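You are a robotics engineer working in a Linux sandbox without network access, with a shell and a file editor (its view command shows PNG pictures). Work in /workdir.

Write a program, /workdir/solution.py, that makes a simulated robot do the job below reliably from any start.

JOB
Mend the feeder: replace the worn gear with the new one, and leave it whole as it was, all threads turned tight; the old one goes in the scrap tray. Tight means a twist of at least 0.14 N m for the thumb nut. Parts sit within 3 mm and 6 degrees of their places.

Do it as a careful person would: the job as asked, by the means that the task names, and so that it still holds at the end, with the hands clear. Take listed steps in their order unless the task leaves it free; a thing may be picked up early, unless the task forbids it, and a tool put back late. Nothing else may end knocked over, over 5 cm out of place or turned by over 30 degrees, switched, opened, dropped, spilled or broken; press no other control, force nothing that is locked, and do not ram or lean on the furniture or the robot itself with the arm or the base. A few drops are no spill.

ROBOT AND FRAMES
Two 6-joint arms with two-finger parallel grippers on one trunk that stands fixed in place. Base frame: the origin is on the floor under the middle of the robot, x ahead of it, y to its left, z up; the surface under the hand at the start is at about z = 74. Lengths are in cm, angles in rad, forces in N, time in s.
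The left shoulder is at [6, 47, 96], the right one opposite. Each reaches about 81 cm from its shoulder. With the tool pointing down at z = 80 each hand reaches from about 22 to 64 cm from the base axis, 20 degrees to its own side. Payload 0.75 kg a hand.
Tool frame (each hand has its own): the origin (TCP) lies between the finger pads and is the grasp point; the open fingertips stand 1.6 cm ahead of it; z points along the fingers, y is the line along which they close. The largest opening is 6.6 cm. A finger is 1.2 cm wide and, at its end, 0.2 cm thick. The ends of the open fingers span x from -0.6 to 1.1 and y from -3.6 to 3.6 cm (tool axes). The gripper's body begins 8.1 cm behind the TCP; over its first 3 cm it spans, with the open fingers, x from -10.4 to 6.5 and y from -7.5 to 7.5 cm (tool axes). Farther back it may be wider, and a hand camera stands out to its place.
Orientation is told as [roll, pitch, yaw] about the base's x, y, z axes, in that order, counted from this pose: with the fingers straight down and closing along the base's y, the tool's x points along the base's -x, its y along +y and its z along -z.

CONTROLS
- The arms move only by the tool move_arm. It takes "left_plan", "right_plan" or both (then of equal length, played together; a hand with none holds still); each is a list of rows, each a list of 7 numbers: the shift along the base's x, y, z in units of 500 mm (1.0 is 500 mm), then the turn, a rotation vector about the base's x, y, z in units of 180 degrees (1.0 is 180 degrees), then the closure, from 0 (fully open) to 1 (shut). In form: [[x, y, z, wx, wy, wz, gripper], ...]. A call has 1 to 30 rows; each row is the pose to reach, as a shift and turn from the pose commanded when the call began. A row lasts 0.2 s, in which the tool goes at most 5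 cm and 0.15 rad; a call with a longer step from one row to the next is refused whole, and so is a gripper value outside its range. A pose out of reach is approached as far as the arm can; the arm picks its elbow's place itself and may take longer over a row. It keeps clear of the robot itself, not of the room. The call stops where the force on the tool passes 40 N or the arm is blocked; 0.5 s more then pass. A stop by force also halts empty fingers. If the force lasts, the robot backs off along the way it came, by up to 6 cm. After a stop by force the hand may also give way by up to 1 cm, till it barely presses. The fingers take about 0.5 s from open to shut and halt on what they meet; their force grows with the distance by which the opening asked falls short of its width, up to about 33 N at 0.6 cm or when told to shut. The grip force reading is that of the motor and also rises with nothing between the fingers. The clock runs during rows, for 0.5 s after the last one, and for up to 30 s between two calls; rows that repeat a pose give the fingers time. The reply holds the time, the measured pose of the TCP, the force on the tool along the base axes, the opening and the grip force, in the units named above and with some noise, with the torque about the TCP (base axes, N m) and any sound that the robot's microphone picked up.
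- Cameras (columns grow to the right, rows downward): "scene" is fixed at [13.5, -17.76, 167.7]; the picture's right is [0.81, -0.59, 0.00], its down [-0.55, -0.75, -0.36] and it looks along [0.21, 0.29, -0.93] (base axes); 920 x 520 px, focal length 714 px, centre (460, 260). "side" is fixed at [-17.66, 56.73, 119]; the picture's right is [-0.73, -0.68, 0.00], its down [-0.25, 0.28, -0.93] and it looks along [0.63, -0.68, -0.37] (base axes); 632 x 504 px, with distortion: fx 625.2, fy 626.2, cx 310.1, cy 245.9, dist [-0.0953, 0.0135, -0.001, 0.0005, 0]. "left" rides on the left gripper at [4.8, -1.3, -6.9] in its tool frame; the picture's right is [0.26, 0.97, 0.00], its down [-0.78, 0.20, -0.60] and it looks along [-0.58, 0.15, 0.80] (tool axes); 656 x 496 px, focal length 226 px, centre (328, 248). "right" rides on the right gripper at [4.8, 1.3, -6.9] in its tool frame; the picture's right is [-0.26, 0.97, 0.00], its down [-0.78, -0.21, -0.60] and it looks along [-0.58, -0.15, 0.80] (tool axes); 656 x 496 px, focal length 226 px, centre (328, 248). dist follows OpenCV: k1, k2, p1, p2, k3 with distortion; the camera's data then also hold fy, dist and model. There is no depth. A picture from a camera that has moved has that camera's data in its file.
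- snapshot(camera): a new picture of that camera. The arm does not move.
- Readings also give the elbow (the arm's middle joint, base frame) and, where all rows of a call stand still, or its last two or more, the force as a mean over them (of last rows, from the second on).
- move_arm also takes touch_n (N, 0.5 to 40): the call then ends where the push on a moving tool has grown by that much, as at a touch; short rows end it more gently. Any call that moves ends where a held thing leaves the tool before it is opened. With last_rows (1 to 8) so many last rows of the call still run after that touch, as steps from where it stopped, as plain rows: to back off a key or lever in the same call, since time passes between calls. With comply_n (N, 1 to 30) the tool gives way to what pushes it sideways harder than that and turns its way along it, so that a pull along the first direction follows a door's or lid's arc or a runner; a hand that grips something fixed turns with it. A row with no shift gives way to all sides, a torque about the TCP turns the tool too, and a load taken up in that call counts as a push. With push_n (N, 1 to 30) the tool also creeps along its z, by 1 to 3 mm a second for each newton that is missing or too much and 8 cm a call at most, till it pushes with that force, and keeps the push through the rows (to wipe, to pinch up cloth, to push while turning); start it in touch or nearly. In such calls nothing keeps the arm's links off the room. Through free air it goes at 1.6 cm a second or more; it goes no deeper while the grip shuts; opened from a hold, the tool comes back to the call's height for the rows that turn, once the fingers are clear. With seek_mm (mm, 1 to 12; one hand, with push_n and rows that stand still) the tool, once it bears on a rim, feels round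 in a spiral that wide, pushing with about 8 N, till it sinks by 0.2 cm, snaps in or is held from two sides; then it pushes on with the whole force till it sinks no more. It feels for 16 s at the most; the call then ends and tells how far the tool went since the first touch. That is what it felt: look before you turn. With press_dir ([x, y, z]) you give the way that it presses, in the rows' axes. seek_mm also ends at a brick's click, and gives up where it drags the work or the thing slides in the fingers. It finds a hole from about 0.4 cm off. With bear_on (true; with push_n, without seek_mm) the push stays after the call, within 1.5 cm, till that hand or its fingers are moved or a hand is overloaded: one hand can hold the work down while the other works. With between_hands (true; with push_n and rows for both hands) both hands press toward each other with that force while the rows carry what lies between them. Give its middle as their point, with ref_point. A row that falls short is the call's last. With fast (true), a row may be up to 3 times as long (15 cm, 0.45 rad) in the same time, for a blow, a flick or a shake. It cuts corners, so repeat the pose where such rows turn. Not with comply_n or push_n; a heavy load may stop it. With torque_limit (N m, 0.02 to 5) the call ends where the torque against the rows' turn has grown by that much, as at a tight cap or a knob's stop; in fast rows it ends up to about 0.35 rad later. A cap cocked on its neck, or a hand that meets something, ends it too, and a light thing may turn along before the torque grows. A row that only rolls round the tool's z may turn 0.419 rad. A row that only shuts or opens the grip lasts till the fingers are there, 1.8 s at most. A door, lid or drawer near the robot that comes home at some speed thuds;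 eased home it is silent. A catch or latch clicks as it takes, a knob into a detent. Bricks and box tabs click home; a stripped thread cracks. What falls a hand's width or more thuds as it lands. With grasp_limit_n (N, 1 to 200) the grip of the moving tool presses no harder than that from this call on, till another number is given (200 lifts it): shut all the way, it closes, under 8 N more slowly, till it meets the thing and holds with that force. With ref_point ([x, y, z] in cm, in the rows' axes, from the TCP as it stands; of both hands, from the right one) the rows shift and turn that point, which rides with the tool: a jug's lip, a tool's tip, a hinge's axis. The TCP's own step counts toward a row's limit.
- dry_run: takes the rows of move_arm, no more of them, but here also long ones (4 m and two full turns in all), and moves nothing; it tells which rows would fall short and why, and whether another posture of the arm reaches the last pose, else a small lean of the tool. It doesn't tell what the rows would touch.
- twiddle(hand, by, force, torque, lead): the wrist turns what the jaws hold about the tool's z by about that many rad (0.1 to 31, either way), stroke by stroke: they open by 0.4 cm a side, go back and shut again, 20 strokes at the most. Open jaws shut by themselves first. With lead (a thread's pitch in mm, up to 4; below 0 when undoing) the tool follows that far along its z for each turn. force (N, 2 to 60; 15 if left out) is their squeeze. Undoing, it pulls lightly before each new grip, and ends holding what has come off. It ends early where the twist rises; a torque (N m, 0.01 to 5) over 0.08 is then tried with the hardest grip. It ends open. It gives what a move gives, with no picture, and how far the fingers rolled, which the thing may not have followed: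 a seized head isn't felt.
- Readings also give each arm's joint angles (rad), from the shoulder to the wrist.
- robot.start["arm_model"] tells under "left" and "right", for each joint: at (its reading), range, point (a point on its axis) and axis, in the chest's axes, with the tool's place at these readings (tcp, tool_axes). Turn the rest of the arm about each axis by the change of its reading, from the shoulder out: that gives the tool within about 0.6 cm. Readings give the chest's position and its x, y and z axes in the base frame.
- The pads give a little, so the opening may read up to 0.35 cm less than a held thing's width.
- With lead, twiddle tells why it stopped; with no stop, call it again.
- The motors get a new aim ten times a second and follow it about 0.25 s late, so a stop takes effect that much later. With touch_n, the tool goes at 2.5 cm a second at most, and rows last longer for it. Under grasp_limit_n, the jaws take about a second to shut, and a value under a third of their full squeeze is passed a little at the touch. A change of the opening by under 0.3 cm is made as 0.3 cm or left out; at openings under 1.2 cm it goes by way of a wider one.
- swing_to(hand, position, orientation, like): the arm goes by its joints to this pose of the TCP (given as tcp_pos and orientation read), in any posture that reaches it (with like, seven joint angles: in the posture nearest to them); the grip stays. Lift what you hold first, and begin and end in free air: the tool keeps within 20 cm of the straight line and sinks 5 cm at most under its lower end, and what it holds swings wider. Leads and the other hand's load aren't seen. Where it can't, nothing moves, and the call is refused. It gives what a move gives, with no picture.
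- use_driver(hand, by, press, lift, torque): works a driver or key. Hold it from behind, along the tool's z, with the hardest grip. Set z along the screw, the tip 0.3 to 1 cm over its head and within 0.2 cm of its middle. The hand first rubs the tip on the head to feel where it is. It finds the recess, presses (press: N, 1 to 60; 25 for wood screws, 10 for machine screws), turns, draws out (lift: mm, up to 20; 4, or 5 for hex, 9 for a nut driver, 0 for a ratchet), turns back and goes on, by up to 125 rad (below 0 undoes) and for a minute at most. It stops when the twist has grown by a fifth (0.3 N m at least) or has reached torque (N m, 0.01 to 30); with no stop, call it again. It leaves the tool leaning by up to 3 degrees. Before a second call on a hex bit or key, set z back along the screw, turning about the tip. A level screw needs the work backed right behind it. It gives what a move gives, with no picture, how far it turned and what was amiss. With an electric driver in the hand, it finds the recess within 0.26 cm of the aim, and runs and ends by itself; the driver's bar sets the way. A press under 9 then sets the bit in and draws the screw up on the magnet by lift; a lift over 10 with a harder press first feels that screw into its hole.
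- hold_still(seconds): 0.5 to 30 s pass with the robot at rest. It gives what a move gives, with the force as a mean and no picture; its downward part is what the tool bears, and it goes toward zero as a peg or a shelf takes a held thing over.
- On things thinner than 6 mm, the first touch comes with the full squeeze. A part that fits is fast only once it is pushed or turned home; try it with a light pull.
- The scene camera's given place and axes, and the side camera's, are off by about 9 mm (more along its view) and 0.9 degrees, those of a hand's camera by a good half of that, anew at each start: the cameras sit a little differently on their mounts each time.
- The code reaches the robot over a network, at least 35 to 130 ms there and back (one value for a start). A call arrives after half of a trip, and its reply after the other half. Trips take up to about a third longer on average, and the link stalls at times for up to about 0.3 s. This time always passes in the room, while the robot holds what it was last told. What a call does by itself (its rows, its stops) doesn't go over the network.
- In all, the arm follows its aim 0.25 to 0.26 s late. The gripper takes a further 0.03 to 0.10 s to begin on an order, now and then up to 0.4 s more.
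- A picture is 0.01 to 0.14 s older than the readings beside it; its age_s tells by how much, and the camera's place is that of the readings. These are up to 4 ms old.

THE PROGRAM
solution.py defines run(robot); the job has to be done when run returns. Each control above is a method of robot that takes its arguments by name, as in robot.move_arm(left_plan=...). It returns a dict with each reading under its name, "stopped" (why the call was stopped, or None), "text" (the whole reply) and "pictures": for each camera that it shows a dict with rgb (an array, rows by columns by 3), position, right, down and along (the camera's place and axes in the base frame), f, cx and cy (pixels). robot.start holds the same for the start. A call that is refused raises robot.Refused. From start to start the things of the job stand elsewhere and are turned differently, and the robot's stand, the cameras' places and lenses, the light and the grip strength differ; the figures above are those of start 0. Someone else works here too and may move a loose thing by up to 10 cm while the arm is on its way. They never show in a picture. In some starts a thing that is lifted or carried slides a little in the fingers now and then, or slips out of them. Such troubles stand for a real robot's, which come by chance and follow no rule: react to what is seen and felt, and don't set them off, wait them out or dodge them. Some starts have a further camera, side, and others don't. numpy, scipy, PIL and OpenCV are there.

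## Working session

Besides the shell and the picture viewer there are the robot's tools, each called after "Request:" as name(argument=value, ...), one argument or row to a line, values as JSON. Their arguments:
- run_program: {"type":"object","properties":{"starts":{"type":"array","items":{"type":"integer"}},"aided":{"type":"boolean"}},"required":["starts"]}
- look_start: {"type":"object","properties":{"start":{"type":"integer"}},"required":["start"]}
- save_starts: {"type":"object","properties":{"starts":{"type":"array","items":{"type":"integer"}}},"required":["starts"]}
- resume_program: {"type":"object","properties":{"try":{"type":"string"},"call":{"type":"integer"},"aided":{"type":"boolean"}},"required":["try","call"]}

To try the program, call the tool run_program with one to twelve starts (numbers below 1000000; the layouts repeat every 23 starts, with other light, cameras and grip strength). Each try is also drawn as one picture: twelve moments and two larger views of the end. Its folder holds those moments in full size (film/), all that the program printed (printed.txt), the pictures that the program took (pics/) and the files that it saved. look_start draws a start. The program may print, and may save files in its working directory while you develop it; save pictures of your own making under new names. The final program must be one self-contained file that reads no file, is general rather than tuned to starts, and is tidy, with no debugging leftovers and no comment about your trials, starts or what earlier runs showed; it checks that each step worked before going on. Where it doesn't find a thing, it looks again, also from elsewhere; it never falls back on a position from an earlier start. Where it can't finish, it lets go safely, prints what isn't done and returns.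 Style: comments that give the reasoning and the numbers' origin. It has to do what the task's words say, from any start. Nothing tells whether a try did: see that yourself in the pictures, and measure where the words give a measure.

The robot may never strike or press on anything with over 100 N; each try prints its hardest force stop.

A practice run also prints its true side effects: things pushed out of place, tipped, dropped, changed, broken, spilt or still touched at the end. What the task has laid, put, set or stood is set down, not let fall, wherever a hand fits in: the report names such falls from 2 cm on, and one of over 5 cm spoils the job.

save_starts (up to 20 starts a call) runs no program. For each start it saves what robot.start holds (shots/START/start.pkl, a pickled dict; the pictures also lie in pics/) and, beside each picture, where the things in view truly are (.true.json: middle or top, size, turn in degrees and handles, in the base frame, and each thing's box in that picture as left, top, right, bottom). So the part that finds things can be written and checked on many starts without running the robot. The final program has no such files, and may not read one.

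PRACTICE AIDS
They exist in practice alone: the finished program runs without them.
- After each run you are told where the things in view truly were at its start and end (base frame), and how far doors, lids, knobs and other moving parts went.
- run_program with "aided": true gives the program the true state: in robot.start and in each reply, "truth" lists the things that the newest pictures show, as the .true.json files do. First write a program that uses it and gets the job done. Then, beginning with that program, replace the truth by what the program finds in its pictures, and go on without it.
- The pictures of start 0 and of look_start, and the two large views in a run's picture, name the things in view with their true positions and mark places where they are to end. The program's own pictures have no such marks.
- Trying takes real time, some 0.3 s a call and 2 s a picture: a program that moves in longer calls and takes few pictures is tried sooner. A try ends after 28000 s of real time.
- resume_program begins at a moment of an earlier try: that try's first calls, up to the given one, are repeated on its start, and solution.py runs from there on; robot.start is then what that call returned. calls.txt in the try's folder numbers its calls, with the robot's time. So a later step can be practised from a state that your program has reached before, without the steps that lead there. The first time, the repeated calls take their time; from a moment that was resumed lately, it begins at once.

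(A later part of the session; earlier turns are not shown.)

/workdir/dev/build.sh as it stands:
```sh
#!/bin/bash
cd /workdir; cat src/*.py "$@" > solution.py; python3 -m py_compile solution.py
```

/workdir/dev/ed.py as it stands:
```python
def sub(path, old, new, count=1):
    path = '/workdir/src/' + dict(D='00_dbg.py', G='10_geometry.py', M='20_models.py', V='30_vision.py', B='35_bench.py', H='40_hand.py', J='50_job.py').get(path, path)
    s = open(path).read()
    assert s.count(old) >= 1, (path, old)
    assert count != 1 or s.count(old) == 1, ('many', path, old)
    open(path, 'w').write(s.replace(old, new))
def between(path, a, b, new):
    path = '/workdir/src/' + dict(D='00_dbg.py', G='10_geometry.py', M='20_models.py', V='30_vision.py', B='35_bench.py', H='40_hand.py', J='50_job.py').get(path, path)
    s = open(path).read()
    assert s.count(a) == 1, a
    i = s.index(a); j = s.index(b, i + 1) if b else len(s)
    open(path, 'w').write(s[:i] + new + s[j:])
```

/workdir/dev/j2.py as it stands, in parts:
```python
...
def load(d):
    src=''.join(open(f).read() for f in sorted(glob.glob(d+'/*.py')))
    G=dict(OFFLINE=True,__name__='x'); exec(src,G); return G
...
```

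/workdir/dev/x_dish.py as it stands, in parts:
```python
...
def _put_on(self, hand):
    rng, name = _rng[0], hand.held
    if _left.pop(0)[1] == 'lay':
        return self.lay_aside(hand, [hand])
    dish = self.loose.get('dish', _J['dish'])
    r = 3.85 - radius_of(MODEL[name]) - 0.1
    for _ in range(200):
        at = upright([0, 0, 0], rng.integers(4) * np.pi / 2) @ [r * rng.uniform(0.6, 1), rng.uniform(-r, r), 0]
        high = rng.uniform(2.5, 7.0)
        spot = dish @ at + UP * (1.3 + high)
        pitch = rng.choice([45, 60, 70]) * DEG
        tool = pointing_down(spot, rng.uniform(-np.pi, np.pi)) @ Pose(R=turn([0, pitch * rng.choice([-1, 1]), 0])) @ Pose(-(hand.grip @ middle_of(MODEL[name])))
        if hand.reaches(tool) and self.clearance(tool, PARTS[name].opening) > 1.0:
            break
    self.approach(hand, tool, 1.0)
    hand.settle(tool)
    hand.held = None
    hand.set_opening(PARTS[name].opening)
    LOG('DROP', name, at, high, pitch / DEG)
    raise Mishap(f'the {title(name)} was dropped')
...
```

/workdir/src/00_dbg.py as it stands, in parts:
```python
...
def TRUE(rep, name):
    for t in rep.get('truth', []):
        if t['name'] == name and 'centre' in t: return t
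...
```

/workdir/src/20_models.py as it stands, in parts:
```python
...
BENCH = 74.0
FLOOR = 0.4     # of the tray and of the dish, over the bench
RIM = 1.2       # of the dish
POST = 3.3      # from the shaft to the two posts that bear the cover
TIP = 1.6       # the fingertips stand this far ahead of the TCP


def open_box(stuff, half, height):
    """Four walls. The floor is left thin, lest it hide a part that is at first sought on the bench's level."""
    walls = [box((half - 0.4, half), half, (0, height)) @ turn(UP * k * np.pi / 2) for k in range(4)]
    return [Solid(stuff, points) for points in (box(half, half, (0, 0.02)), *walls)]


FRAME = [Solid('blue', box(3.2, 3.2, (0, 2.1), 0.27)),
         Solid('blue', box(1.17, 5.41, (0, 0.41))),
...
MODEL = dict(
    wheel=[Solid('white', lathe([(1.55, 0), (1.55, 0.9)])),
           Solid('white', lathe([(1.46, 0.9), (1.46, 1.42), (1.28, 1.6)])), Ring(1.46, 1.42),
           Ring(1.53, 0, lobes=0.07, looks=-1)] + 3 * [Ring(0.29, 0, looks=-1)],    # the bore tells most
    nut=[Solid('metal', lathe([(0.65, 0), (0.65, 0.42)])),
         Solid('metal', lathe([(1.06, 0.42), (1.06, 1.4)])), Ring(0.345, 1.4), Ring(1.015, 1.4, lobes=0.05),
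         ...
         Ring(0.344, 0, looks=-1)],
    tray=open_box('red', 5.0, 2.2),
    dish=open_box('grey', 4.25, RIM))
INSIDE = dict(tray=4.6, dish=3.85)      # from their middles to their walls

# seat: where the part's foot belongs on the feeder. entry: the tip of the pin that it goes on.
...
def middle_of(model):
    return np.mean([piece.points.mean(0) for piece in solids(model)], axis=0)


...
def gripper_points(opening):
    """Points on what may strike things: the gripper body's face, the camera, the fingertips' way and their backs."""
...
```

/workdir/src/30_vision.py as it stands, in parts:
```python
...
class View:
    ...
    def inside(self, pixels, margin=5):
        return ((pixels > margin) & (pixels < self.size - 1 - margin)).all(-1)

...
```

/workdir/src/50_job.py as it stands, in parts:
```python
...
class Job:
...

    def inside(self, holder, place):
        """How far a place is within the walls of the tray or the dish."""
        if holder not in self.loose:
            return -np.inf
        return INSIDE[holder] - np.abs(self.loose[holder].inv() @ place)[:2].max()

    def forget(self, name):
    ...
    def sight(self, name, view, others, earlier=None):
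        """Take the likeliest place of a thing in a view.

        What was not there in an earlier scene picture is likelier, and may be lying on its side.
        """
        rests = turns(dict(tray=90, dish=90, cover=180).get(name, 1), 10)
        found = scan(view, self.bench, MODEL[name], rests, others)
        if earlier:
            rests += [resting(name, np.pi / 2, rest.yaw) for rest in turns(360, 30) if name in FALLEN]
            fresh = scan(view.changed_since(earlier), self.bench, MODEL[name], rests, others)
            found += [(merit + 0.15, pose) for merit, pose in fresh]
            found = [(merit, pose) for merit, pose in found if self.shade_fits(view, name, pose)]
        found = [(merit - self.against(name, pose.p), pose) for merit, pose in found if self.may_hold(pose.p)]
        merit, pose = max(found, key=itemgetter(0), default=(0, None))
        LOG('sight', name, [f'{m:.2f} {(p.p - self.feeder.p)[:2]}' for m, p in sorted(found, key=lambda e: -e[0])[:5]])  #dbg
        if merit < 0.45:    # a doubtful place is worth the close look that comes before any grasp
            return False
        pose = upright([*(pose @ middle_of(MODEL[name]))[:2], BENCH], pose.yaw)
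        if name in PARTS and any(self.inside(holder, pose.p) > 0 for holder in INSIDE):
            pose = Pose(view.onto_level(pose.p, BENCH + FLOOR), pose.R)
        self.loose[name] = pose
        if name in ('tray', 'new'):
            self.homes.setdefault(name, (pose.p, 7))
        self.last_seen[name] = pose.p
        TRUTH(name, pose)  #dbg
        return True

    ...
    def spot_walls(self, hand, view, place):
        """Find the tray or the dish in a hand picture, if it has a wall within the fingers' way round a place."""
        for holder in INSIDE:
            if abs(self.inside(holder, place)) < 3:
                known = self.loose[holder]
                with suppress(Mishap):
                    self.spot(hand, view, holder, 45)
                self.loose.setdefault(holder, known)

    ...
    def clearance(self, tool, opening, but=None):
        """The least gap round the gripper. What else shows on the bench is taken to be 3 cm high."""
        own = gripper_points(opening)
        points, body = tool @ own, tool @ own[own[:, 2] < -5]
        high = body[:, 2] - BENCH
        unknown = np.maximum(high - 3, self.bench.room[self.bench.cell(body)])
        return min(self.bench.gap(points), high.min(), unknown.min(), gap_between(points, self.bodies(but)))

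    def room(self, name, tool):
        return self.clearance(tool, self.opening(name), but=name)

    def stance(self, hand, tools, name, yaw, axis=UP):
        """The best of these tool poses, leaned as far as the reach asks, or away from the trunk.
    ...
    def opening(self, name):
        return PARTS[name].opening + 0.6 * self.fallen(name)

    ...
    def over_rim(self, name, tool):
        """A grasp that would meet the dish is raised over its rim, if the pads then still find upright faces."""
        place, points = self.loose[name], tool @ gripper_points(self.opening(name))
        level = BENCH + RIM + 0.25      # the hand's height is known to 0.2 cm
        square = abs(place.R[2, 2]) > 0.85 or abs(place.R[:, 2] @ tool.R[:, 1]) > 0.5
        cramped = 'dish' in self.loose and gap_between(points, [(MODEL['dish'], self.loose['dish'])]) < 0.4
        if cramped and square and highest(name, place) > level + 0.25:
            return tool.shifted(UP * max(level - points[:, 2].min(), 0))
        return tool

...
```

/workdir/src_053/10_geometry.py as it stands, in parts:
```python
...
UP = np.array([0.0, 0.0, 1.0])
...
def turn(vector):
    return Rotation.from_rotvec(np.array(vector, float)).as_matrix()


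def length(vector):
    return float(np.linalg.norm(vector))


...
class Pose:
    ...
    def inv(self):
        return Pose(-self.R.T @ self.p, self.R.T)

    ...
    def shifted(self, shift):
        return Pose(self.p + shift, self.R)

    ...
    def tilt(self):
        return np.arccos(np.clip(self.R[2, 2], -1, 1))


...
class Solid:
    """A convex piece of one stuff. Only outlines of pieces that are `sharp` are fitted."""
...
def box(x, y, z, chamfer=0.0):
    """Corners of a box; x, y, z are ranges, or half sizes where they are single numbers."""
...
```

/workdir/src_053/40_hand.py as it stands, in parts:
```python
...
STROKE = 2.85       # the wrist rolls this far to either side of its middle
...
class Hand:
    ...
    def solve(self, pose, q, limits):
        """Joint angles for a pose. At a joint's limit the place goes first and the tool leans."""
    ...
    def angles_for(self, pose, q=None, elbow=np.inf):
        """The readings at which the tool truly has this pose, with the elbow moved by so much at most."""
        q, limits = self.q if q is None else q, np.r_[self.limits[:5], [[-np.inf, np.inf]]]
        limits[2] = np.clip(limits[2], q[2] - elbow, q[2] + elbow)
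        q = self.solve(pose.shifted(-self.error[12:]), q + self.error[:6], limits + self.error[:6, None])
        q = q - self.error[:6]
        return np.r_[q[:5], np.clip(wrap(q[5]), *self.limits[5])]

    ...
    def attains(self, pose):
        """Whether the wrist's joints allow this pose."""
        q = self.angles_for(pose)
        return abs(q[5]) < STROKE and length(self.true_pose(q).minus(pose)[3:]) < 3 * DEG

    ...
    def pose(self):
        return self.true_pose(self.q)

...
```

```bash
cd /workdir; cat > dev/e58.py <<'EOF'
import glob, pickle, numpy as np
np.set_printoptions(precision=2,suppress=True)
n=0; low=[]
for fn in sorted(glob.glob('/workdir/runs/0[3-5]*/k*.pkl')):
    d=pickle.load(open(fn,'rb'))
    if 'q' in d:
        n+=1; low.append(d['q'][4])
        if d['q'][4]<0.3 or abs(d['q'][3])>1.6: print(fn[14:],d['q'])
print(n,np.percentile(low,[0.1,1,5,50]))
s=pickle.load(open('/workdir/shots/17/start.pkl','rb'))
print(s['arm_model']['left']['range'], s['arm_model']['right']['range'])
EOF
python3 dev/e58.py
```

```text
030_start1073/k026_worn_a.pkl [ 1.11  0.35  2.21  1.34  0.03 -1.12]
030_start1073/k027_worn_b.pkl [ 1.1   0.41  2.18  1.54  0.01 -0.85]
030_start1073/k030_worn_a.pkl [1.11 0.38 2.07 0.11 0.25 0.11]
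030_start1073/k031_worn_b.pkl [1.11 0.45 2.07 0.1  0.17 0.13]
030_start1073/k032_worn_lay.pkl [ 0.58  0.19  2.69 -2.31  0.45 -0.34]
030_start1073/k033_worn_lay.pkl [ 0.81  0.27  2.57 -1.96  0.48 -0.48]
030_start1073/k034_worn_left.pkl [ 0.8   0.23  2.57 -1.99  0.47 -0.43]
030_start1077/k045_cover_b.pkl [0.69 0.47 2.02 0.27 0.3  2.66]
038_start1125/k050_nut_pick_up.pkl [ 0.83  0.51  1.87 -0.16  0.28 -2.85]
054_start2064/k014_new_pick_up.pkl [ 1.07  0.31  2.29 -1.63  0.37  2.22]
054_start2064/k015_new_pick_up.pkl [0.72 0.29 2.35 2.03 0.3  0.77]
054_start2064/k016_new_pick_up.pkl [0.74 0.37 2.37 2.35 0.32 0.5 ]
054_start2064/k025_new_pick_up.pkl [ 0.99  0.29  2.26 -0.98  0.26 -1.68]
054_start2064/k027_new_pick_up.pkl [0.68 0.32 2.34 1.86 0.37 0.8 ]
054_start2067/k016_new_lay_aside.pkl [ 0.83  0.37  2.32 -1.76  0.49 -0.73]
054_start2067/k017_new_set_down.pkl [ 0.83  0.33  2.32 -1.78  0.48 -0.7 ]
055_start2060/k014_new_set_down.pkl [0.78 0.44 2.12 1.62 0.47 0.96]
055_start2060/k019_new_pick_up.pkl [ 0.97  0.57  1.81  1.15  0.26 -1.31]
055_start2060/k020_new_pick_up.pkl [ 0.98  0.63  1.81  1.39  0.23 -1.54]
055_start2064/k022_new_pick_up.pkl [ 0.57  0.18  2.65 -2.37  0.4  -0.3 ]
055_start2064/k023_new_pick_up.pkl [ 0.59  0.3   2.65 -2.43  0.5  -0.16]
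055_start2064/k034_new_pick_up.pkl [ 1.15  0.6   1.76  2.64 -1.25 -0.62]
055_start2064/k035_new_pick_up.pkl [ 1.15  0.66  1.75  2.63 -1.23 -0.59]
055_start2066/k018_new_lay_aside.pkl [ 0.69  0.33  2.43 -1.94  0.4  -0.58]
055_start2066/k019_new_set_down.pkl [ 0.68  0.3   2.42 -2.    0.4  -0.56]
055_start2067/k008_new_pick_up.pkl [ 0.88  0.41  2.1  -0.55 -0.01  0.47]
055_start2067/k009_new_pick_up.pkl [ 0.9   0.46  2.11 -1.24 -0.01  0.54]
055_start2067/k018_new_lay_aside.pkl [ 0.84  0.4   2.27 -1.69  0.49 -0.8 ]
055_start2067/k019_new_set_down.pkl [ 0.83  0.36  2.27 -1.7   0.47 -0.79]
055_start2070/k028_new_pick_up.pkl [ 0.82  0.43  2.27  1.78  0.42 -2.38]
4141 [0.01 0.47 0.66 1.26]
[[-3.05433, 3.05433], [-1.81514, 1.22173], [0.0, 0.0], [0.03491, 3.10669], [-3.05433, 3.05433], [-1.8326, 2.19911], [-3.05433, 3.05433]] [[-3.05433, 3.05433], [-1.81514, 1.22173], [0.0, 0.0], [0.03491, 3.10669], [-3.05433, 3.05433], [-1.8326, 2.19911], [-3.05433, 3.05433]]
```

```bash
cd /workdir/dev; python3 - <<'EOF'
from ed import *
sub('H', '''        q = self.solve(pose.shifted(-self.error[12:]), q + self.error[:6], limits + self.error[:6, None])
        q = q - self.error[:6]
        return''', '''        for seed in (q, np.r_[q[:3], 0, 1.3, q[5]]):
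            q = self.solve(pose.shifted(-self.error[12:]), seed + self.error[:6], limits + self.error[:6, None])
            q = q - self.error[:6]
            if q[4] > -0.5 or abs(q[3]) < np.pi / 2:    # in the wrist's mirror posture the tool can't be set upright
                break
        return''')
sub('H', '''        """Whether the wrist's joints allow this pose."""
        q = self.angles_for(pose)
        return abs(q[5]) < STROKE and length(''', '''        """Whether the wrist's joints allow this pose. A straight wrist can't steer the fingertips sideways."""
        q = self.angles_for(pose)
        return abs(q[4]) > 0.2 and abs(q[5]) < STROKE and length(''')
between('M', 'def open_box(', 'FRAME = [', '''def open_box(stuff, name):
    """Four walls. The floor is left thin, lest it hide a part that is at first sought on the bench's level."""
    inner, outer, rim = HOLDERS[name]
    walls = [box((inner, outer), outer, (0, rim)) @ turn(UP * k * np.pi / 2) for k in range(4)]
    return [Solid(stuff, points) for points in (box(outer, outer, (0, 0.02)), *walls)]


''')
sub('M', '''RIM = 1.2       # of the dish
''', '')
sub('M', '''TIP = 1.6       # the fingertips stand this far ahead of the TCP
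''', '''TIP = 1.6       # the fingertips stand this far ahead of the TCP

Holder = namedtuple('Holder', 'inner outer rim')    # from its middle to a wall's two faces, and the wall's height
HOLDERS = dict(tray=Holder(4.6, 5.0, 2.2), dish=Holder(4.0, 4.25, 1.2))
''')
sub('M', '''    tray=open_box('red', 5.0, 2.2),
    dish=open_box('grey', 4.25, RIM))
INSIDE = dict(tray=4.6, dish=3.85)      # from their middles to their walls
''', '''    tray=open_box('red', 'tray'),
    dish=open_box('grey', 'dish'))
''')
sub('J', '''    def inside(self, holder, place):
        """How far a place is within the walls of the tray or the dish."""
        if holder not in self.loose:
            return -np.inf
        return INSIDE[holder] - np.abs(self.loose[holder].inv() @ place)[:2].max()
''', '''    def inside(self, holder, places):
        """How far places are within the walls of the tray or the dish."""
        if holder not in self.loose:
            return -np.inf
        return HOLDERS[holder].inner - np.abs(self.loose[holder].inv() @ places)[..., :2].max(-1)
''')
sub('J', "for holder in INSIDE):", "for holder in HOLDERS):")
sub('J', "        for holder in INSIDE:\n", "        for holder in HOLDERS:\n")
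sub('J', '''        return self.clearance(tool, self.opening(name), but=name)
''', '''        """The room at a part. Below a rim the fingers must stay on the part's side, or they take the wall with it."""
        points, gaps = tool @ gripper_points(self.opening(name)), [self.clearance(tool, self.opening(name), but=name)]
        for holder in HOLDERS.keys() & self.loose.keys() if name in self.loose else ():
            side = np.sign(self.inside(holder, self.loose[name] @ middle_of(MODEL[name])))
            gaps.append(np.maximum(side * self.inside(holder, points), points[:, 2] - BENCH - HOLDERS[holder].rim).min())
        return min(gaps)
''')
sub('J', "level = BENCH + RIM + 0.25      #", "level = BENCH + HOLDERS['dish'].rim + 0.25      #")
EOF
cd ..; grep -n "INSIDE\|RIM" src/*.py dev/x_dish.py; awk 'length>120 && !/#dbg/ {print FILENAME": "FNR}' src/[1-5]*.py; python3 dev/e57.py 2>&1 | sed 's/np.float64//g; s/np.//g' | head -3
```

```text
src/50_job.py: 278
grip [-0.8   0.    1.91] 121.97263356259282 [ 1.15  0.71  1.73 -0.52  1.19  2.57]
[[-6.69  5.75]
 [-7.69  4.75]
```

```bash
cd /workdir/dev; python3 - <<'EOF'
from ed import *
between('J', '    def room(self, name, tool):', '    def stance(', '''    def room(self, name, tool):
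        """The room at a part. Below a rim the fingers must stay on the part's side, or they take the wall with it."""
        room, points = self.clearance(tool, self.opening(name), but=name), tool @ gripper_points(self.opening(name))
        for holder, size in HOLDERS.items():
            if holder in self.loose and name in self.loose:
                side = np.sign(self.inside(holder, self.loose[name] @ middle_of(MODEL[name])))
                room = min(room, np.maximum(side * self.inside(holder, points), points[:, 2] - BENCH - size.rim).min())
        return room

''')
EOF
cd ..; awk 'length>120 && !/#dbg/ {print FILENAME": "FNR}' src/[1-5]*.py; sed -i 's/high = rng.uniform(2.5, 7.0)/high = rng.uniform(2.5, 6.0)/' dev/x_dish.py; cat > dev/dish.sh <<'EOF'
#!/bin/bash
# the story of a dish test
for d in /workdir/runs/$1_start*; do echo "== $d"; grep -A1 'DROP\|^shut\|MISHAP\|FAILED\|^stance\|sight new\|sight dish' $d/log.txt | grep -v '^--\|^   step\|^fixed\|^MOVE\|^PIC\|^held\|^sight\|was dropped\|^DROP\|^lay\|^DRY' | cut -c1-150 | sed 's/est-true.*yaw/yaw/; s/ p \[.* w / w /; s/ q2.*//; s/ est tilt.*//; s/^ *//' | grep -v 'lean 0.00 to axis 0.00' | tr '\n' ';' | sed 's/TRUE dish/\nD/g; s/TRUE new/N/g; s/stance new//g'; echo; done
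EOF
chmod +x dev/dish.sh; echo "_PLAN = [('new','drop')]*4+[('new','lay')]" > /tmp/w.py; dev/build.sh /tmp/w.py dev/x_dish.py
```

```text
(no output)
```

Request:
run_program(
  starts=[2064,2066,2067,2060,2061,2062],
  aided=true,
)

```text
start 2064: the program ran to its end; ended at 685 s after 535 calls; force stops 0; side effects: none; picture: runs/056_start2064/film.png
truly, at the start (base frame, cm): new gear middle [32.7, 19.2, 75.4], turned -60.0 degrees; feeder cover middle [41.0, 10.0, 81.6], turned -90.0 degrees; thumb nut middle [41.0, 6.7, 82.7], turned -90.0 degrees; feed wheel middle [41.0, 10.0, 83.2], turned -90.0 degrees; worn gear middle [41.0, 10.0, 80.0], turned -90.0 degrees; scrap tray top [45.5, -1.1, 74.4], turned -65.0 degrees; scrap tray middle [45.5, -1.1, 75.1], turned -65.0 degrees; spares dish middle [32.7, 19.2, 74.6], turned -60.0 degrees; blue fuse middle [37.5, 40.2, 75.8], turned -90.0 degrees; terminal block middle [43.0, 40.2, 75.8], turned -90.0 degrees; red fuse middle [37.5, 45.8, 75.8], turned -90.0 degrees; memory card middle [48.5, 43.0, 76.2], turned -90.0 degrees; module stand middle [43.0, 43.0, 74.7], turned -90.0 degrees; terminal block middle [43.0, 45.8, 75.8], turned -90.0 degrees; feeder leaflet middle [66.4, 12.4, 87.3], turned -90.0 degrees
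truly, at the end (base frame, cm): new gear middle [29.4, 9.7, 75.0], turned -12.0 degrees; feeder cover middle [41.0, 10.0, 81.6], turned -90.0 degrees; thumb nut middle [41.0, 6.7, 82.7], turned -90.0 degrees; feed wheel middle [41.0, 10.0, 83.2], turned -90.0 degrees; worn gear middle [41.0, 10.0, 80.0], turned -90.0 degrees; scrap tray top [45.5, -1.1, 74.4], turned -65.0 degrees; red fuse middle [37.5, 45.8, 75.8], turned -90.0 degrees; blue fuse middle [37.5, 40.2, 75.8], turned -90.0 degrees; terminal block middle [43.0, 45.8, 75.8], turned -90.0 degrees; terminal block middle [43.0, 40.2, 75.8], turned -90.0 degrees; module stand middle [43.0, 43.0, 74.7], turned -90.0 degrees; memory card middle [48.5, 43.0, 76.2], turned -90.0 degrees; fan bridge middle [27.0, 64.0, 74.7], turned -87.0 degrees; spares dish middle [33.1, 19.1, 74.6], turned -59.0 degrees; printer controller middle [43.5, 64.0, 76.5], turned -90.0 degrees
Trying again: the new gear was dropped.
Trying again: the new gear was dropped.
Trying again: the new gear was dropped.
Trying again: the new gear was dropped.

start 2066: the program ran to its end; ended at 662 s after 467 calls; force stops 2, the hardest at 46 N; side effects: none; picture: runs/056_start2066/film.png
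truly, at the start (base frame, cm): new gear middle [35.1, 22.7, 75.4], turned -53.0 degrees; feeder cover middle [46.0, 10.0, 81.6], turned -90.0 degrees; thumb nut middle [46.0, 6.7, 82.7], turned -90.0 degrees; feed wheel middle [46.0, 10.0, 83.2], turned -90.0 degrees; worn gear middle [46.0, 10.0, 80.0], turned -90.0 degrees; scrap tray top [33.5, 7.7, 74.4], turned 58.0 degrees; blue fuse middle [42.5, 40.2, 75.8], turned -90.0 degrees; terminal block middle [48.0, 40.2, 75.8], turned -90.0 degrees; red fuse middle [42.5, 45.8, 75.8], turned -90.0 degrees; scrap tray middle [33.5, 7.7, 75.1], turned 58.0 degrees; spares dish middle [35.1, 22.7, 74.6], turned -53.0 degrees; terminal block middle [48.0, 45.8, 75.8], turned -90.0 degrees; memory card middle [53.5, 43.0, 76.2], turned -90.0 degrees; module stand middle [48.0, 43.0, 74.7], turned -90.0 degrees; feeder leaflet middle [64.0, 9.2, 87.3], turned -92.0 degrees; printer controller middle [48.5, 64.0, 76.5], turned -90.0 degrees
truly, at the end (base frame, cm): new gear middle [40.6, 30.5, 75.0], turned -118.0 degrees; feeder cover middle [46.0, 10.0, 81.6], turned -90.0 degrees; thumb nut middle [46.0, 6.7, 82.7], turned -90.0 degrees; feed wheel middle [46.0, 10.0, 83.2], turned -95.0 degrees; worn gear middle [46.0, 10.0, 80.0], turned -90.0 degrees; scrap tray top [33.5, 7.7, 74.4], turned 58.0 degrees; red fuse middle [42.5, 45.8, 75.8], turned -90.0 degrees; blue fuse middle [42.5, 40.2, 75.8], turned -90.0 degrees; terminal block middle [48.0, 45.8, 75.8], turned -90.0 degrees; terminal block middle [48.0, 40.2, 75.8], turned -90.0 degrees; module stand middle [48.0, 43.0, 74.7], turned -90.0 degrees; spares dish middle [35.1, 22.5, 74.6], turned -53.0 degrees; memory card middle [53.5, 43.0, 76.2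], turned -90.0 degrees
Trying again: the new gear was dropped.
Trying again: the new gear was dropped.
Trying again: the new gear did not meet the ground where it should.
Trying again: the new gear was dropped.
Trying again: the new gear was dropped.

start 2067: the program ran to its end; ended at 566 s after 394 calls; force stops 0; side effects: none; picture: runs/056_start2067/film.png
truly, at the start (base frame, cm): new gear middle [35.3, 14.2, 75.4], turned -120.0 degrees; feeder cover middle [46.0, 10.0, 81.6], turned -90.0 degrees; thumb nut middle [46.0, 6.7, 82.7], turned -90.0 degrees; feed wheel middle [46.0, 10.0, 83.2], turned -90.0 degrees; worn gear middle [46.0, 10.0, 80.0], turned -90.0 degrees; scrap tray top [51.8, -1.9, 74.4], turned -93.0 degrees; spares dish middle [35.3, 14.2, 74.6], turned -120.0 degrees; blue fuse middle [42.5, 40.2, 75.8], turned -90.0 degrees; scrap tray middle [51.8, -1.9, 75.1], turned -93.0 degrees; terminal block middle [48.0, 40.2, 75.8], turned -90.0 degrees; red fuse middle [42.5, 45.8, 75.8], turned -90.0 degrees; module stand middle [48.0, 43.0, 74.7], turned -90.0 degrees; terminal block middle [48.0, 45.8, 75.8], turned -90.0 degrees; memory card middle [53.5, 43.0, 76.2], turned -90.0 degrees; feeder leaflet middle [68.6, 2.8, 87.3], turned -91.0 degrees
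truly, at the end (base frame, cm): new gear middle [35.0, 4.7, 75.0], turned -23.0 degrees; feeder cover middle [46.0, 10.0, 81.6], turned -90.0 degrees; thumb nut middle [46.0, 6.7, 82.7], turned -90.0 degrees; feed wheel middle [46.0, 10.0, 83.2], turned -90.0 degrees; worn gear middle [46.0, 10.0, 80.0], turned -90.0 degrees; scrap tray top [51.8, -1.9, 74.4], turned -93.0 degrees; red fuse middle [42.5, 45.8, 75.8], turned -90.0 degrees; blue fuse middle [42.5, 40.2, 75.8], turned -90.0 degrees; terminal block middle [48.0, 45.8, 75.8], turned -90.0 degrees; terminal block middle [48.0, 40.2, 75.8], turned -90.0 degrees; fan bridge middle [32.0, 64.0, 74.7], turned -87.0 degrees; module stand middle [48.0, 43.0, 74.7], turned -90.0 degrees; memory card middle [53.5, 43.0, 76.2], turned -90.0 degrees; printer controller middle [48.5, 64.0, 76.5], turned -90.0 degrees; spares dish middle [35.6, 14.2, 74.6], turned -119.0 degrees
Trying again: the new gear was dropped.
Trying again: the new gear was dropped.
Trying again: the new gear was dropped.
Trying again: the new gear slipped out of the fingers.

start 2060: the program ran to its end; ended at 655 s after 467 calls; force stops 0; side effects: none; picture: runs/056_start2060/film.png
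truly, at the start (base frame, cm): new gear middle [28.9, 1.9, 75.4], turned -96.0 degrees; feeder cover middle [41.0, -5.0, 81.6], turned -90.0 degrees; thumb nut middle [41.0, -8.3, 82.7], turned -90.0 degrees; feed wheel middle [41.0, -5.0, 83.2], turned -90.0 degrees; worn gear middle [41.0, -5.0, 80.0], turned -90.0 degrees; scrap tray top [41.9, 7.6, 74.4], turned -66.0 degrees; blue fuse middle [37.5, 25.2, 75.8], turned -90.0 degrees; terminal block middle [43.0, 25.2, 75.8], turned -90.0 degrees; scrap tray middle [41.9, 7.6, 75.1], turned -66.0 degrees; red fuse middle [37.5, 30.8, 75.8], turned -90.0 degrees; spares dish middle [28.9, 1.9, 74.6], turned -96.0 degrees; terminal block middle [43.0, 30.8, 75.8], turned -90.0 degrees; module stand middle [43.0, 28.0, 74.7], turned -90.0 degrees; memory card middle [48.5, 28.0, 76.2], turned -90.0 degrees
truly, at the end (base frame, cm): new gear middle [29.3, -7.7, 75.0], turned -101.0 degrees; feeder cover middle [41.0, -5.0, 81.6], turned -90.0 degrees; thumb nut middle [41.0, -8.3, 82.7], turned -90.0 degrees; feed wheel middle [41.0, -5.0, 83.2], turned -90.0 degrees; worn gear middle [41.0, -5.0, 80.0], turned -90.0 degrees; scrap tray top [41.9, 7.6, 74.4], turned -66.0 degrees; fan bridge middle [27.0, 49.0, 74.7], turned -87.0 degrees; red fuse middle [37.5, 30.8, 75.8], turned -90.0 degrees; printer controller middle [43.5, 49.0, 76.5], turned -90.0 degrees; terminal block middle [43.0, 30.8, 75.8], turned -90.0 degrees; blue fuse middle [37.5, 25.2, 75.8], turned -90.0 degrees; stepper driver middle [38.5, 66.6, 75.7], turned -86.0 degrees; module stand middle [43.0, 28.0, 74.7], turned -90.0 degrees; terminal block middle [43.0, 25.2, 75.8], turned -90.0 degrees; memory card middle [48.5, 28.0, 76.2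], turned -90.0 degrees; stepper driver middle [43.9, 66.6, 75.7], turned -98.0 degrees
Trying again: the new gear was dropped.
Trying again: the new gear was dropped.
Trying again: the new gear was dropped.
Trying again: the new gear was dropped.

start 2061: the program ran to its end; ended at 533 s after 412 calls; force stops 0; side effects: none; picture: runs/056_start2061/film.png
truly, at the start (base frame, cm): new gear middle [27.8, 19.8, 75.4], turned -103.0 degrees; feeder cover middle [36.0, 10.0, 81.6], turned -90.0 degrees; thumb nut middle [36.0, 6.7, 82.7], turned -90.0 degrees; feed wheel middle [36.0, 10.0, 83.2], turned -90.0 degrees; worn gear middle [36.0, 10.0, 80.0], turned -90.0 degrees; scrap tray top [37.1, -6.3, 74.4], turned -55.0 degrees; terminal block middle [38.0, 40.2, 75.8], turned -90.0 degrees; blue fuse middle [32.5, 40.2, 75.8], turned -90.0 degrees; spares dish middle [27.8, 19.8, 74.6], turned -103.0 degrees; memory card middle [43.5, 43.0, 76.2], turned -90.0 degrees; feeder leaflet middle [59.0, 15.4, 87.3], turned -87.0 degrees; module stand middle [38.0, 43.0, 74.7], turned -90.0 degrees; terminal block middle [38.0, 45.8, 75.8], turned -90.0 degrees; red fuse middle [32.5, 45.8, 75.8], turned -90.0 degrees; scrap tray middle [37.1, -6.3, 75.1], turned -55.0 degrees; printer controller middle [38.5, 64.0, 76.5], turned -90.0 degrees
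truly, at the end (base frame, cm): new gear middle [38.0, 21.8, 75.0], turned -148.0 degrees; feeder cover middle [36.0, 10.0, 81.6], turned -90.0 degrees; thumb nut middle [36.0, 6.7, 82.7], turned -90.0 degrees; feed wheel middle [36.0, 10.0, 83.2], turned -90.0 degrees; worn gear middle [36.0, 10.0, 80.0], turned -90.0 degrees; scrap tray top [37.1, -6.3, 74.4], turned -55.0 degrees; red fuse middle [32.5, 45.8, 75.8], turned -90.0 degrees; blue fuse middle [32.5, 40.2, 75.8], turned -90.0 degrees; terminal block middle [38.0, 45.8, 75.8], turned -90.0 degrees; terminal block middle [38.0, 40.2, 75.8], turned -90.0 degrees; module stand middle [38.0, 43.0, 74.7], turned -90.0 degrees; memory card middle [43.5, 43.0, 76.2], turned -90.0 degrees; fan bridge middle [22.0, 64.0, 74.7], turned -87.0 degrees; spares dish middle [27.9, 19.9, 74.6], turned -103.0 degrees; printer controller middle [38.5, 64.0, 76.5], turned -90.0 degrees
Trying again: the new gear was dropped.
Trying again: the new gear was dropped.
Trying again: the new gear was dropped.
Trying again: the new gear was dropped.

start 2062: the program ran to its end; ended at 342 s after 235 calls; force stops 0; side effects: none; picture: runs/056_start2062/film.png
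truly, at the start (base frame, cm): new gear middle [28.1, 27.2, 75.4], turned -78.0 degrees; feeder cover middle [41.0, 15.0, 81.6], turned -90.0 degrees; thumb nut middle [41.0, 11.7, 82.7], turned -90.0 degrees; feed wheel middle [41.0, 15.0, 83.2], turned -90.0 degrees; worn gear middle [41.0, 15.0, 80.0], turned -90.0 degrees; scrap tray top [36.5, -1.5, 74.4], turned -64.0 degrees; scrap tray middle [36.5, -1.5, 75.1], turned -64.0 degrees; blue fuse middle [37.5, 45.2, 75.8], turned -90.0 degrees; terminal block middle [43.0, 45.2, 75.8], turned -90.0 degrees; spares dish middle [28.1, 27.2, 74.6], turned -78.0 degrees; red fuse middle [37.5, 50.8, 75.8], turned -90.0 degrees; terminal block middle [43.0, 50.8, 75.8], turned -90.0 degrees; memory card middle [48.5, 48.0, 76.2], turned -90.0 degrees; module stand middle [43.0, 48.0, 74.7], turned -90.0 degrees; feeder leaflet middle [63.6, 17.1, 87.3], turned -82.0 degrees
truly, at the end (base frame, cm): new gear middle [38.9, 29.1, 75.0], turned 108.0 degrees; feeder cover middle [41.0, 15.0, 81.6], turned -90.0 degrees; thumb nut middle [41.0, 11.7, 82.7], turned -90.0 degrees; feed wheel middle [41.0, 15.0, 83.2], turned -90.0 degrees; worn gear middle [41.0, 15.0, 80.0], turned -90.0 degrees; scrap tray top [36.5, -1.5, 74.4], turned -64.0 degrees; blue fuse middle [37.5, 45.2, 75.8], turned -90.0 degrees; terminal block middle [43.0, 45.2, 75.8], turned -90.0 degrees; terminal block middle [43.0, 50.8, 75.8], turned -90.0 degrees; module stand middle [43.0, 48.0, 74.7], turned -90.0 degrees; spares dish middle [28.2, 27.3, 74.6], turned -77.0 degrees; memory card middle [48.5, 48.0, 76.2], turned -90.0 degrees; fan bridge middle [27.0, 69.0, 74.7], turned -87.0 degrees; printer controller middle [43.5, 69.0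, 76.5], turned -90.0 degrees
Trying again: the new gear was dropped.
Trying again: the new gear was dropped.
Trying again: the new gear was dropped.
Trying again: the new gear was dropped.
```

```bash
cd /workdir; grep -n 'NOTE\|MISHAP' runs/056_start2066/log.txt | cut -c1-260; n=$(grep -n 'NOTE.*force' runs/056_start2066/log.txt | head -1 | cut -d: -f1); sed -n "$((n-22)),$((n+22))p" runs/056_start2066/log.txt | cut -c1-220
```

```text
57:MISHAP the new gear was dropped #36
203:MISHAP the new gear was dropped #110
298:NOTE 148 left stopped in row 2 (left hand): the force on the tool passed its limit at 46 N (the readings are from after the stop); the commanded pose is now the measured one ['stopped in row 2 (left hand): the force on the tool passed its limit at 46 N (th
300:NOTE 149 left stopped in row 1 (left hand): the force on the tool passed its limit at 42 N (the readings are from after the stop); the commanded pose is now the measured one ['stopped in row 1 (left hand): the force on the tool passed its limit at 42 N (th
302:MISHAP the new gear did not meet the ground where it should #149
439:MISHAP the new gear was dropped #234
630:MISHAP the new gear was dropped #347
   way new 28 -73.96 0 0.61 105 0.26 0 0 [34.51 19.15 75.59] 25.72
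   way new 28 64.98 0 0.55 87 0.25 0 0 [34.78 19.15 75.51] 34.16
   way new 28 27.28 0 0.54 69 0.22 0 0 [34.79 19.57 75.6 ] 32.22
   way new 28 82.02 0 0.53 90 0.21 0 0 [34.43 19.43 75.45] 32.62
spot new 1.43 tilt 96.00 [-11.04   8.17   1.35] moved [ 0.06  0.08 -0.05]
      TRUE new [-11.6    9.     0.41] est-true [ 0.17  0.07 -0.15] yaw -152.00 tilt 103 est tilt 96.00
DRY [34.34 19.63 77.11] yaw 23.42 lean 38.00 every row is in reach
   step #135 p [-11.     9.48   3.45] off [ 0.1  -0.01] lean [-32.9 -13.5] B 2.2 F [1 0] tw 0.01 w 3.39 q2 2.05 lead [ 4 -5 -4 -4 -1  3]
   step #136 p [-11.07   9.53   3.07] off [0.02 0.04] lean [-32.7 -13.7] B 3.4 F [0 3] tw -0.08 w 3.39 q2 2.05 lead [ 3 -6 -4 -3 -3  4]
   step #137 p [-11.1    9.55   2.78] off [-0.01  0.06] lean [-32.6 -13.6] B 3.5 F [0 1] tw -0.09 w 3.39 q2 2.05 lead [ 3 -5 -5 -4 -4  5]
   step #138 p [-11.1    9.57   2.39] off [-0.01  0.09] lean [-32.6 -13.7] B 2.8 F [0 1] tw -0.11 w 3.39 q2 2.05 lead [ 3 -8 -5 -3 -5  1]
   step #139 p [-11.21   9.38   2.03] off [-0.12 -0.11] lean [-32.4 -13.2] B 2.6 F [-2  3] tw 0.01 w 3.39 q2 2.05 lead [ 3 -6 -6 -9  3  9]
   step #140 p [-11.12   9.48   1.88] off [-0.03 -0.  ] lean [-32.7 -13.4] B 3.2 F [-2  3] tw -0.04 w 3.39 q2 2.05 lead [ 3 -7 -8 -3  4  6]
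shut #141 p [-11.06   9.45   1.94] off [ 0.03 -0.04] lean [-32.9 -13.3] B 2.8 F [-1  2] tw -0.04 w 1.94 q2 2.05 lead [ 2 -6 -9  4  4  0]
   step #142 p [-11.16   8.22   1.66] off [-0.1  -1.23] lean [-22.3  52.8] B -4.9 F [0 1] tw 0.04 w 1.94 q2 2.05 lead [  2 -33  -6  -3   6   3]
   step #143 p [-11.03   8.17   2.2 ] off [ 0.03 -1.28] lean [-22.5  52.7] B -5.1 F [ 1 -1] tw 0.10 w 1.94 q2 2.05 lead [  2 -31  -5   0   6  -5]
lay new [-0.34 15.47  0.  ] -90.54 lean 0.00 tilt 90.00 margin 2.00 True room 5.62 ways [44.32]
fixed left 6 0.83 108 [ 0.07 -0.09  0.  ] [-0.    0.01  0.43]
held new 0.72 39 [-0.17 -0.01  0.13  0.27 -0.21 -0.88] | 0.65 36 [-0.15 -0.03  0.01  0.75 -0.18 -1.52]
      TRUE new [-0.2  15.2   2.81] est-true [ 0.08 -0.   -0.15] yaw 89.00 tilt 98 est tilt 89.54
PIC k018_new_lay_aside
   step #147 p [-1.6  15.53  2.99] off [-1.26  0.82] lean [57.1 -1.9] B 2.0 F [-4  6] tw -0.06 w 1.94 q2 1.57 lead [  3  -7 -17  -6   7   1]
NOTE 148 left stopped in row 2 (left hand): the force on the tool passed its limit at 46 N (the readings are from after the stop); the commanded pose is now the measured one ['stopped in row 2 (left hand): the force on t
   step #148 p [-0.93 16.31  4.03] off [-0.59  1.6 ] lean [57.  -3.4] B 4.4 F [0 0] tw -0.35 w 1.94 q2 1.49 lead [0 0 0 0 0 0]
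NOTE 149 left stopped in row 1 (left hand): the force on the tool passed its limit at 42 N (the readings are from after the stop); the commanded pose is now the measured one ['stopped in row 1 (left hand): the force on t
   step #149 p [-0.98 16.77  5.29] off [-0.64  2.06] lean [57.1 -3.6] B 4.1 F [-1  1] tw -0.42 w 1.94 q2 1.44 lead [0 0 0 0 0 0]
MISHAP the new gear did not meet the ground where it should #149
MOVE get clear of new #149
   step #151 p [-1.11 16.88  5.57] off [-1.11  0.92] lean [57.1 -3.4] B -5.4 F [0 0] tw 0.09 w 1.94 q2 1.44 lead [  0 -37 -11  -1  -3  -3]
   step #152 p [-0.94 16.62  6.14] off [-0.93  0.67] lean [57.1 -3.4] B -4.1 F [ 3 -3] tw 0.07 w 1.94 q2 1.44 lead [  0 -31 -11  -5   3  -4]
   step #153 p [-1.04 16.78  6.56] off [-1.03  0.83] lean [57.1 -3.5] B -4.9 F [-1  0] tw 0.10 w 1.94 q2 1.44 lead [  0 -34 -13  -4   3  -2]
   step #154 p [-0.96 16.76  6.84] off [-0.95  0.81] lean [57.1 -3.6] B -5.0 F [ 3 -3] tw 0.13 w 1.94 q2 1.43 lead [  0 -33 -13  -3   4  -3]
MOVE lay down new #154
lay new [-5.34 20.47  0.  ] -180.54 lean 38.00 tilt 89.67 margin 0.70 True room 4.59 ways [37.6]
fixed left 6 0.98 98 [-0.19 -0.05 -0.3 ] [ 0.62 -0.01  0.36]
held new 0.78 42 [ 0.01 -0.   -0.06  0.37 -0.17 -0.86] | 0.77 44 [ 0.01 -0.01 -0.09  0.6  -0.31 -1.18]
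      TRUE new [-5.   20.    3.21] est-true [ 0.12 -0.06 -0.1 ] yaw 0.00 tilt 93 est tilt 88.78
PIC k019_new_lay_aside
   step #157 p [-5.   21.19  3.73] off [1.08 0.73] lean [  1.5 -57.3] B 1.7 F [ 1 -1] tw -0.09 w 1.94 q2 2.45 lead [ -4  -2   5 -11   8  17]
   step #158 p [-5.22 21.56  3.04] off [0.85 1.09] lean [  2.2 -57.2] B 2.6 F [2 0] tw -0.06 w 1.94 q2 2.45 lead [ -2  -5   6 -17   6  22]
   step #159 p [-5.44 21.44  2.46] off [0.64 0.97] lean [  1.7 -57.2] B 3.6 F [ 0 -2] tw -0.08 w 1.94 q2 2.46 lead [-5 -5 -1  9  4 -6]
   step #160 p [-5.53 21.71  1.95] off [0.54 1.25] lean [  2.2 -57.2] B 2.5 F [0 2] tw -0.11 w 1.94 q2 2.46 lead [  0  -4  -3 -12   0   8]
   step #161 p [-5.62 21.53  1.53] off [0.46 1.06] lean [  0.9 -57.3] B 2.8 F [-1  0] tw -0.07 w 1.94 q2 2.46 lead [ -5  -4  -5 -16   6  15]
   step #162 p [-5.53 21.48  1.26] off [0.55 1.01] lean [  0.6 -57.3] B 1.1 F [-3  2] tw 0.00 w 1.94 q2 2.46 lead [ -5  -6 -10   5   2  -6]
   step #163 p [-5.51 21.45  0.99] off [0.57 0.99] lean [  0.2 -57.3] B 2.4 F [-3  2] tw -0.04 w 1.94 q2 2.45 lead [ 4 -3 -8 -2 14 12]
```

```bash
cd /workdir; dev/dish.sh 056 | cut -c1-420
```

```text
== /workdir/runs/056_start2060
N [-12.1    6.9    0.41] yaw -96.00 tilt 0;shut #27 w 1.48;N [-12.4    3.9    0.41] yaw 150.00 tilt 90; yaw 58.90 lean 28.50 to axis 67.50 room 0.05 cost 22.55;shut #62 w 1.45;shut #96 w 1.48;N [-12.     6.2    0.41] yaw -139.00 tilt 103; yaw 148.87 lean 28.50 to axis 67.50 room 0.44 cost 20.19;shut #135 w 1.95;shut #174 w 1.48;N [-15.7    5.9    0.41] yaw -178.00 tilt 101; yaw 46.97 lean 28.50 to axis 95.27 room 0.2
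== /workdir/runs/056_start2061

D [-8.2  9.8 -0. ] yaw -103.00 tilt 0;N [-8.2   9.8   0.41] yaw -103.00 tilt 0;shut #29 w 1.48;
D [-8.2  9.8 -0. ] yaw -103.00 tilt 0;N [-10.8   11.1    0.41] yaw -139.00 tilt 0;shut #64 w 1.48;
D [-8.4  9.6 -0. ] yaw -103.00 tilt 0;N [-7.8  10.8   0.41] yaw -25.00 tilt 180; yaw -135.89 lean 38.00 to axis 142.00 room 1.01 cost 27.92;shut #102 w 1.95; yaw -1.41 lean 19.00 to axis 77.00 room 1.83 cost 15.14;shut #137 w 1.94;shut #174 w 1.46;
D [-8.2 10.  -0. ] yaw -102.00 tilt 0;N [-4.9  11.3   0.41] yaw -71.00 tilt 103; yaw -26.58 lean 38.00 to axis 94.72 room 0.25 cost 28.10;shut #213 w 1.96; yaw -84.31 lean 9.50 to axis 105.50 room 1.76 cost 19.13;shut #249 w 1.95; yaw 178.89 lean 28.50 to axis 67.50 room 0.51 cost 19.74;shut #285 w 1.95;shut #321 w 1.48;
D [-8.1  9.9 -0. ] yaw -103.00 tilt 0;N [-8.    7.    0.81] yaw 108.00 tilt 26; yaw 75.73 lean 28.50 to axis 0.50 room 0.72 cost 4.93;shut #355 w 1.95;shut #391 w 1.47;
== /workdir/runs/056_start2062

D [-12.9  12.2  -0. ] yaw -78.00 tilt 0;N [-12.9   12.2    0.41] yaw -78.00 tilt 0;shut #27 w 1.49;
D [-12.9  12.2  -0. ] yaw -77.00 tilt 0;N [-11.    14.2    0.41] yaw -113.00 tilt 0;shut #63 w 1.49;
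D [-12.8  12.3  -0. ] yaw -77.00 tilt 0;N [-14.1   14.9    0.81] yaw 73.00 tilt 26; yaw 107.09 lean 28.50 to axis 67.50 room 0.76 cost 18.29; yaw -140.35 lean 38.00 to axis 94.72 room 0.25 cost 28.11; yaw -73.73 lean 28.50 to axis 0.50 room 0.68 cost 5.19;shut #116 w 1.45;shut #149 w 1.45;
D [-12.8  12.3  -0. ] yaw -78.00 tilt 0;N [-10.1   10.9    0.41] yaw -138.00 tilt 0;shut #181 w 1.49;
D [-12.8  12.4  -0. ] yaw -77.00 tilt 0;N [-10.7   12.8    0.41] yaw 33.00 tilt 0;shut #214 w 1.45;
== /workdir/runs/056_start2064

D [-8.3  9.2 -0. ] yaw -60.00 tilt 0;N [-8.3   9.2   0.41] yaw -60.00 tilt 0;shut #29 w 1.49;
D [-8.1  9.4 -0. ] yaw -59.00 tilt 0;N [-11.4   10.7    0.41] yaw -60.00 tilt 90; yaw 115.99 lean 11.62 to axis 85.23 room 0.59 cost 27.04;shut #64 w 1.94; yaw 19.14 lean 19.00 to axis 77.00 room 1.88 cost 15.17;shut #100 w 1.94;shut #140 w 1.49;
D [-8.   9.2 -0. ] yaw -58.00 tilt 0;N [-4.6   9.4   0.41] yaw -144.00 tilt 103; yaw 28.83 lean 38.00 to axis 94.72 room 0.29 cost 27.90;shut #178 w 1.97; yaw -12.54 lean 19.00 to axis 77.00 room 2.04 cost 15.16;shut #217 w 1.94;shut #252 w 1.46;
D [-7.8  9.2 -0. ] yaw -59.00 tilt 0;N [-4.6   7.7   0.41] yaw 125.00 tilt 103; yaw 107.50 lean 38.00 to axis 94.72 room 0.54 cost 26.39;shut #289 w 1.94; yaw -179.18 lean 2.50 to axis 93.50 room 1.69 cost 17.50;shut #320 w 1.97; yaw 88.90 lean 28.50 to axis 67.50 room 0.96 cost 17.12;shut #359 w 1.94;shut #397 w 1.49;
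D [-7.9  9.1 -0. ] yaw -59.00 tilt 0;N [-11.1    9.2    0.41] yaw -172.00 tilt 103; yaw 46.60 lean 38.00 to axis 94.72 room 0.60 cost 25.98;shut #435 w 1.94; yaw 0.55 lean 19.00 to axis 77.00 room 1.93 cost 15.16;shut #478 w 1.97;shut #514 w 1.46;
== /workdir/runs/056_start2066

D [-10.9  12.7  -0. ] yaw -53.00 tilt 0;N [-10.9   12.7    0.41] yaw -53.00 tilt 0;shut #28 w 1.48;
D [-10.9  12.7  -0. ] yaw -53.00 tilt 0;N [-11.1   10.6    0.51] yaw 9.00 tilt 90; yaw -81.35 lean 38.00 to axis 58.00 room 0.78 cost 16.84;shut #63 w 1.94;shut #102 w 1.48;
D [-10.9  12.6  -0. ] yaw -53.00 tilt 0;N [-11.6    9.     0.41] yaw -152.00 tilt 103; yaw 24.83 lean 38.00 to axis 94.72 room 0.25 cost 28.11;shut #141 w 1.94;MISHAP the new gear did not meet the ground where it should #149; yaw 61.26 lean 19.00 to axis 77.00 room 2.00 cost 15.17;shut #189 w 1.97;shut #228 w 1.48;
D [-10.9  12.6  -0. ] yaw -53.00 tilt 0;N [-0.9  14.3   0.01] yaw -53.00 tilt 103; yaw -146.70 lean 9.50 to axis 86.50 room 1.33 cost 17.50;shut #262 w 1.94; yaw 119.07 lean 19.00 to axis 77.00 room 1.47 cost 15.37;shut #299 w 1.97;shut #337 w 1.45;
D [-10.9  12.5  -0. ] yaw -53.00 tilt 0;N [-12.4   11.8    0.41] yaw 86.00 tilt 180; yaw -150.54 lean 38.00 to axis 142.00 room 1.13 cost 26.97;shut #375 w 1.97; yaw 179.54 lean 19.00 to axis 77.00 room 2.75 cost 15.14;shut #412 w 1.97;shut #447 w 1.45;
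== /workdir/runs/056_start2067

D [-10.7   4.2  -0. ] yaw -120.00 tilt 0;N [-10.7    4.2    0.41] yaw -120.00 tilt 0;shut #27 w 1.46;
D [-10.4   4.   -0. ] yaw -120.00 tilt 0;N [-8.7   1.9   0.41] yaw 48.00 tilt 180; yaw -15.04 lean 38.00 to axis 142.00 room 0.70 cost 30.33;shut #70 w 1.95; yaw 176.35 lean 38.00 to axis 58.00 room 0.85 cost 16.39;shut #105 w 1.95;shut #144 w 1.46;
D [-10.7   4.4  -0. ] yaw -118.00 tilt 0;N [-13.8    2.8    0.41] yaw 52.00 tilt 103; yaw -119.34 lean 38.00 to axis 94.72 room 0.25 cost 28.11;shut #182 w 1.95; yaw -9.21 lean 38.00 to axis 58.00 room 1.37 cost 13.29;shut #222 w 1.95;shut #259 w 1.46;
D [-10.7   4.4  -0. ] yaw -118.00 tilt 0;N [-10.8    6.9    0.41] yaw 142.00 tilt 103; yaw 41.67 lean 38.00 to axis 58.00 room 0.25 cost 20.02;shut #298 w 1.95;shut #340 w 1.46;MISHAP the new gear slipped out of the fingers #343;
D [-10.4   4.2  -0. ] yaw -119.00 tilt 0;N [ 0.9  14.3   0.01] yaw -114.00 tilt 0;shut #370 w 1.46;
```

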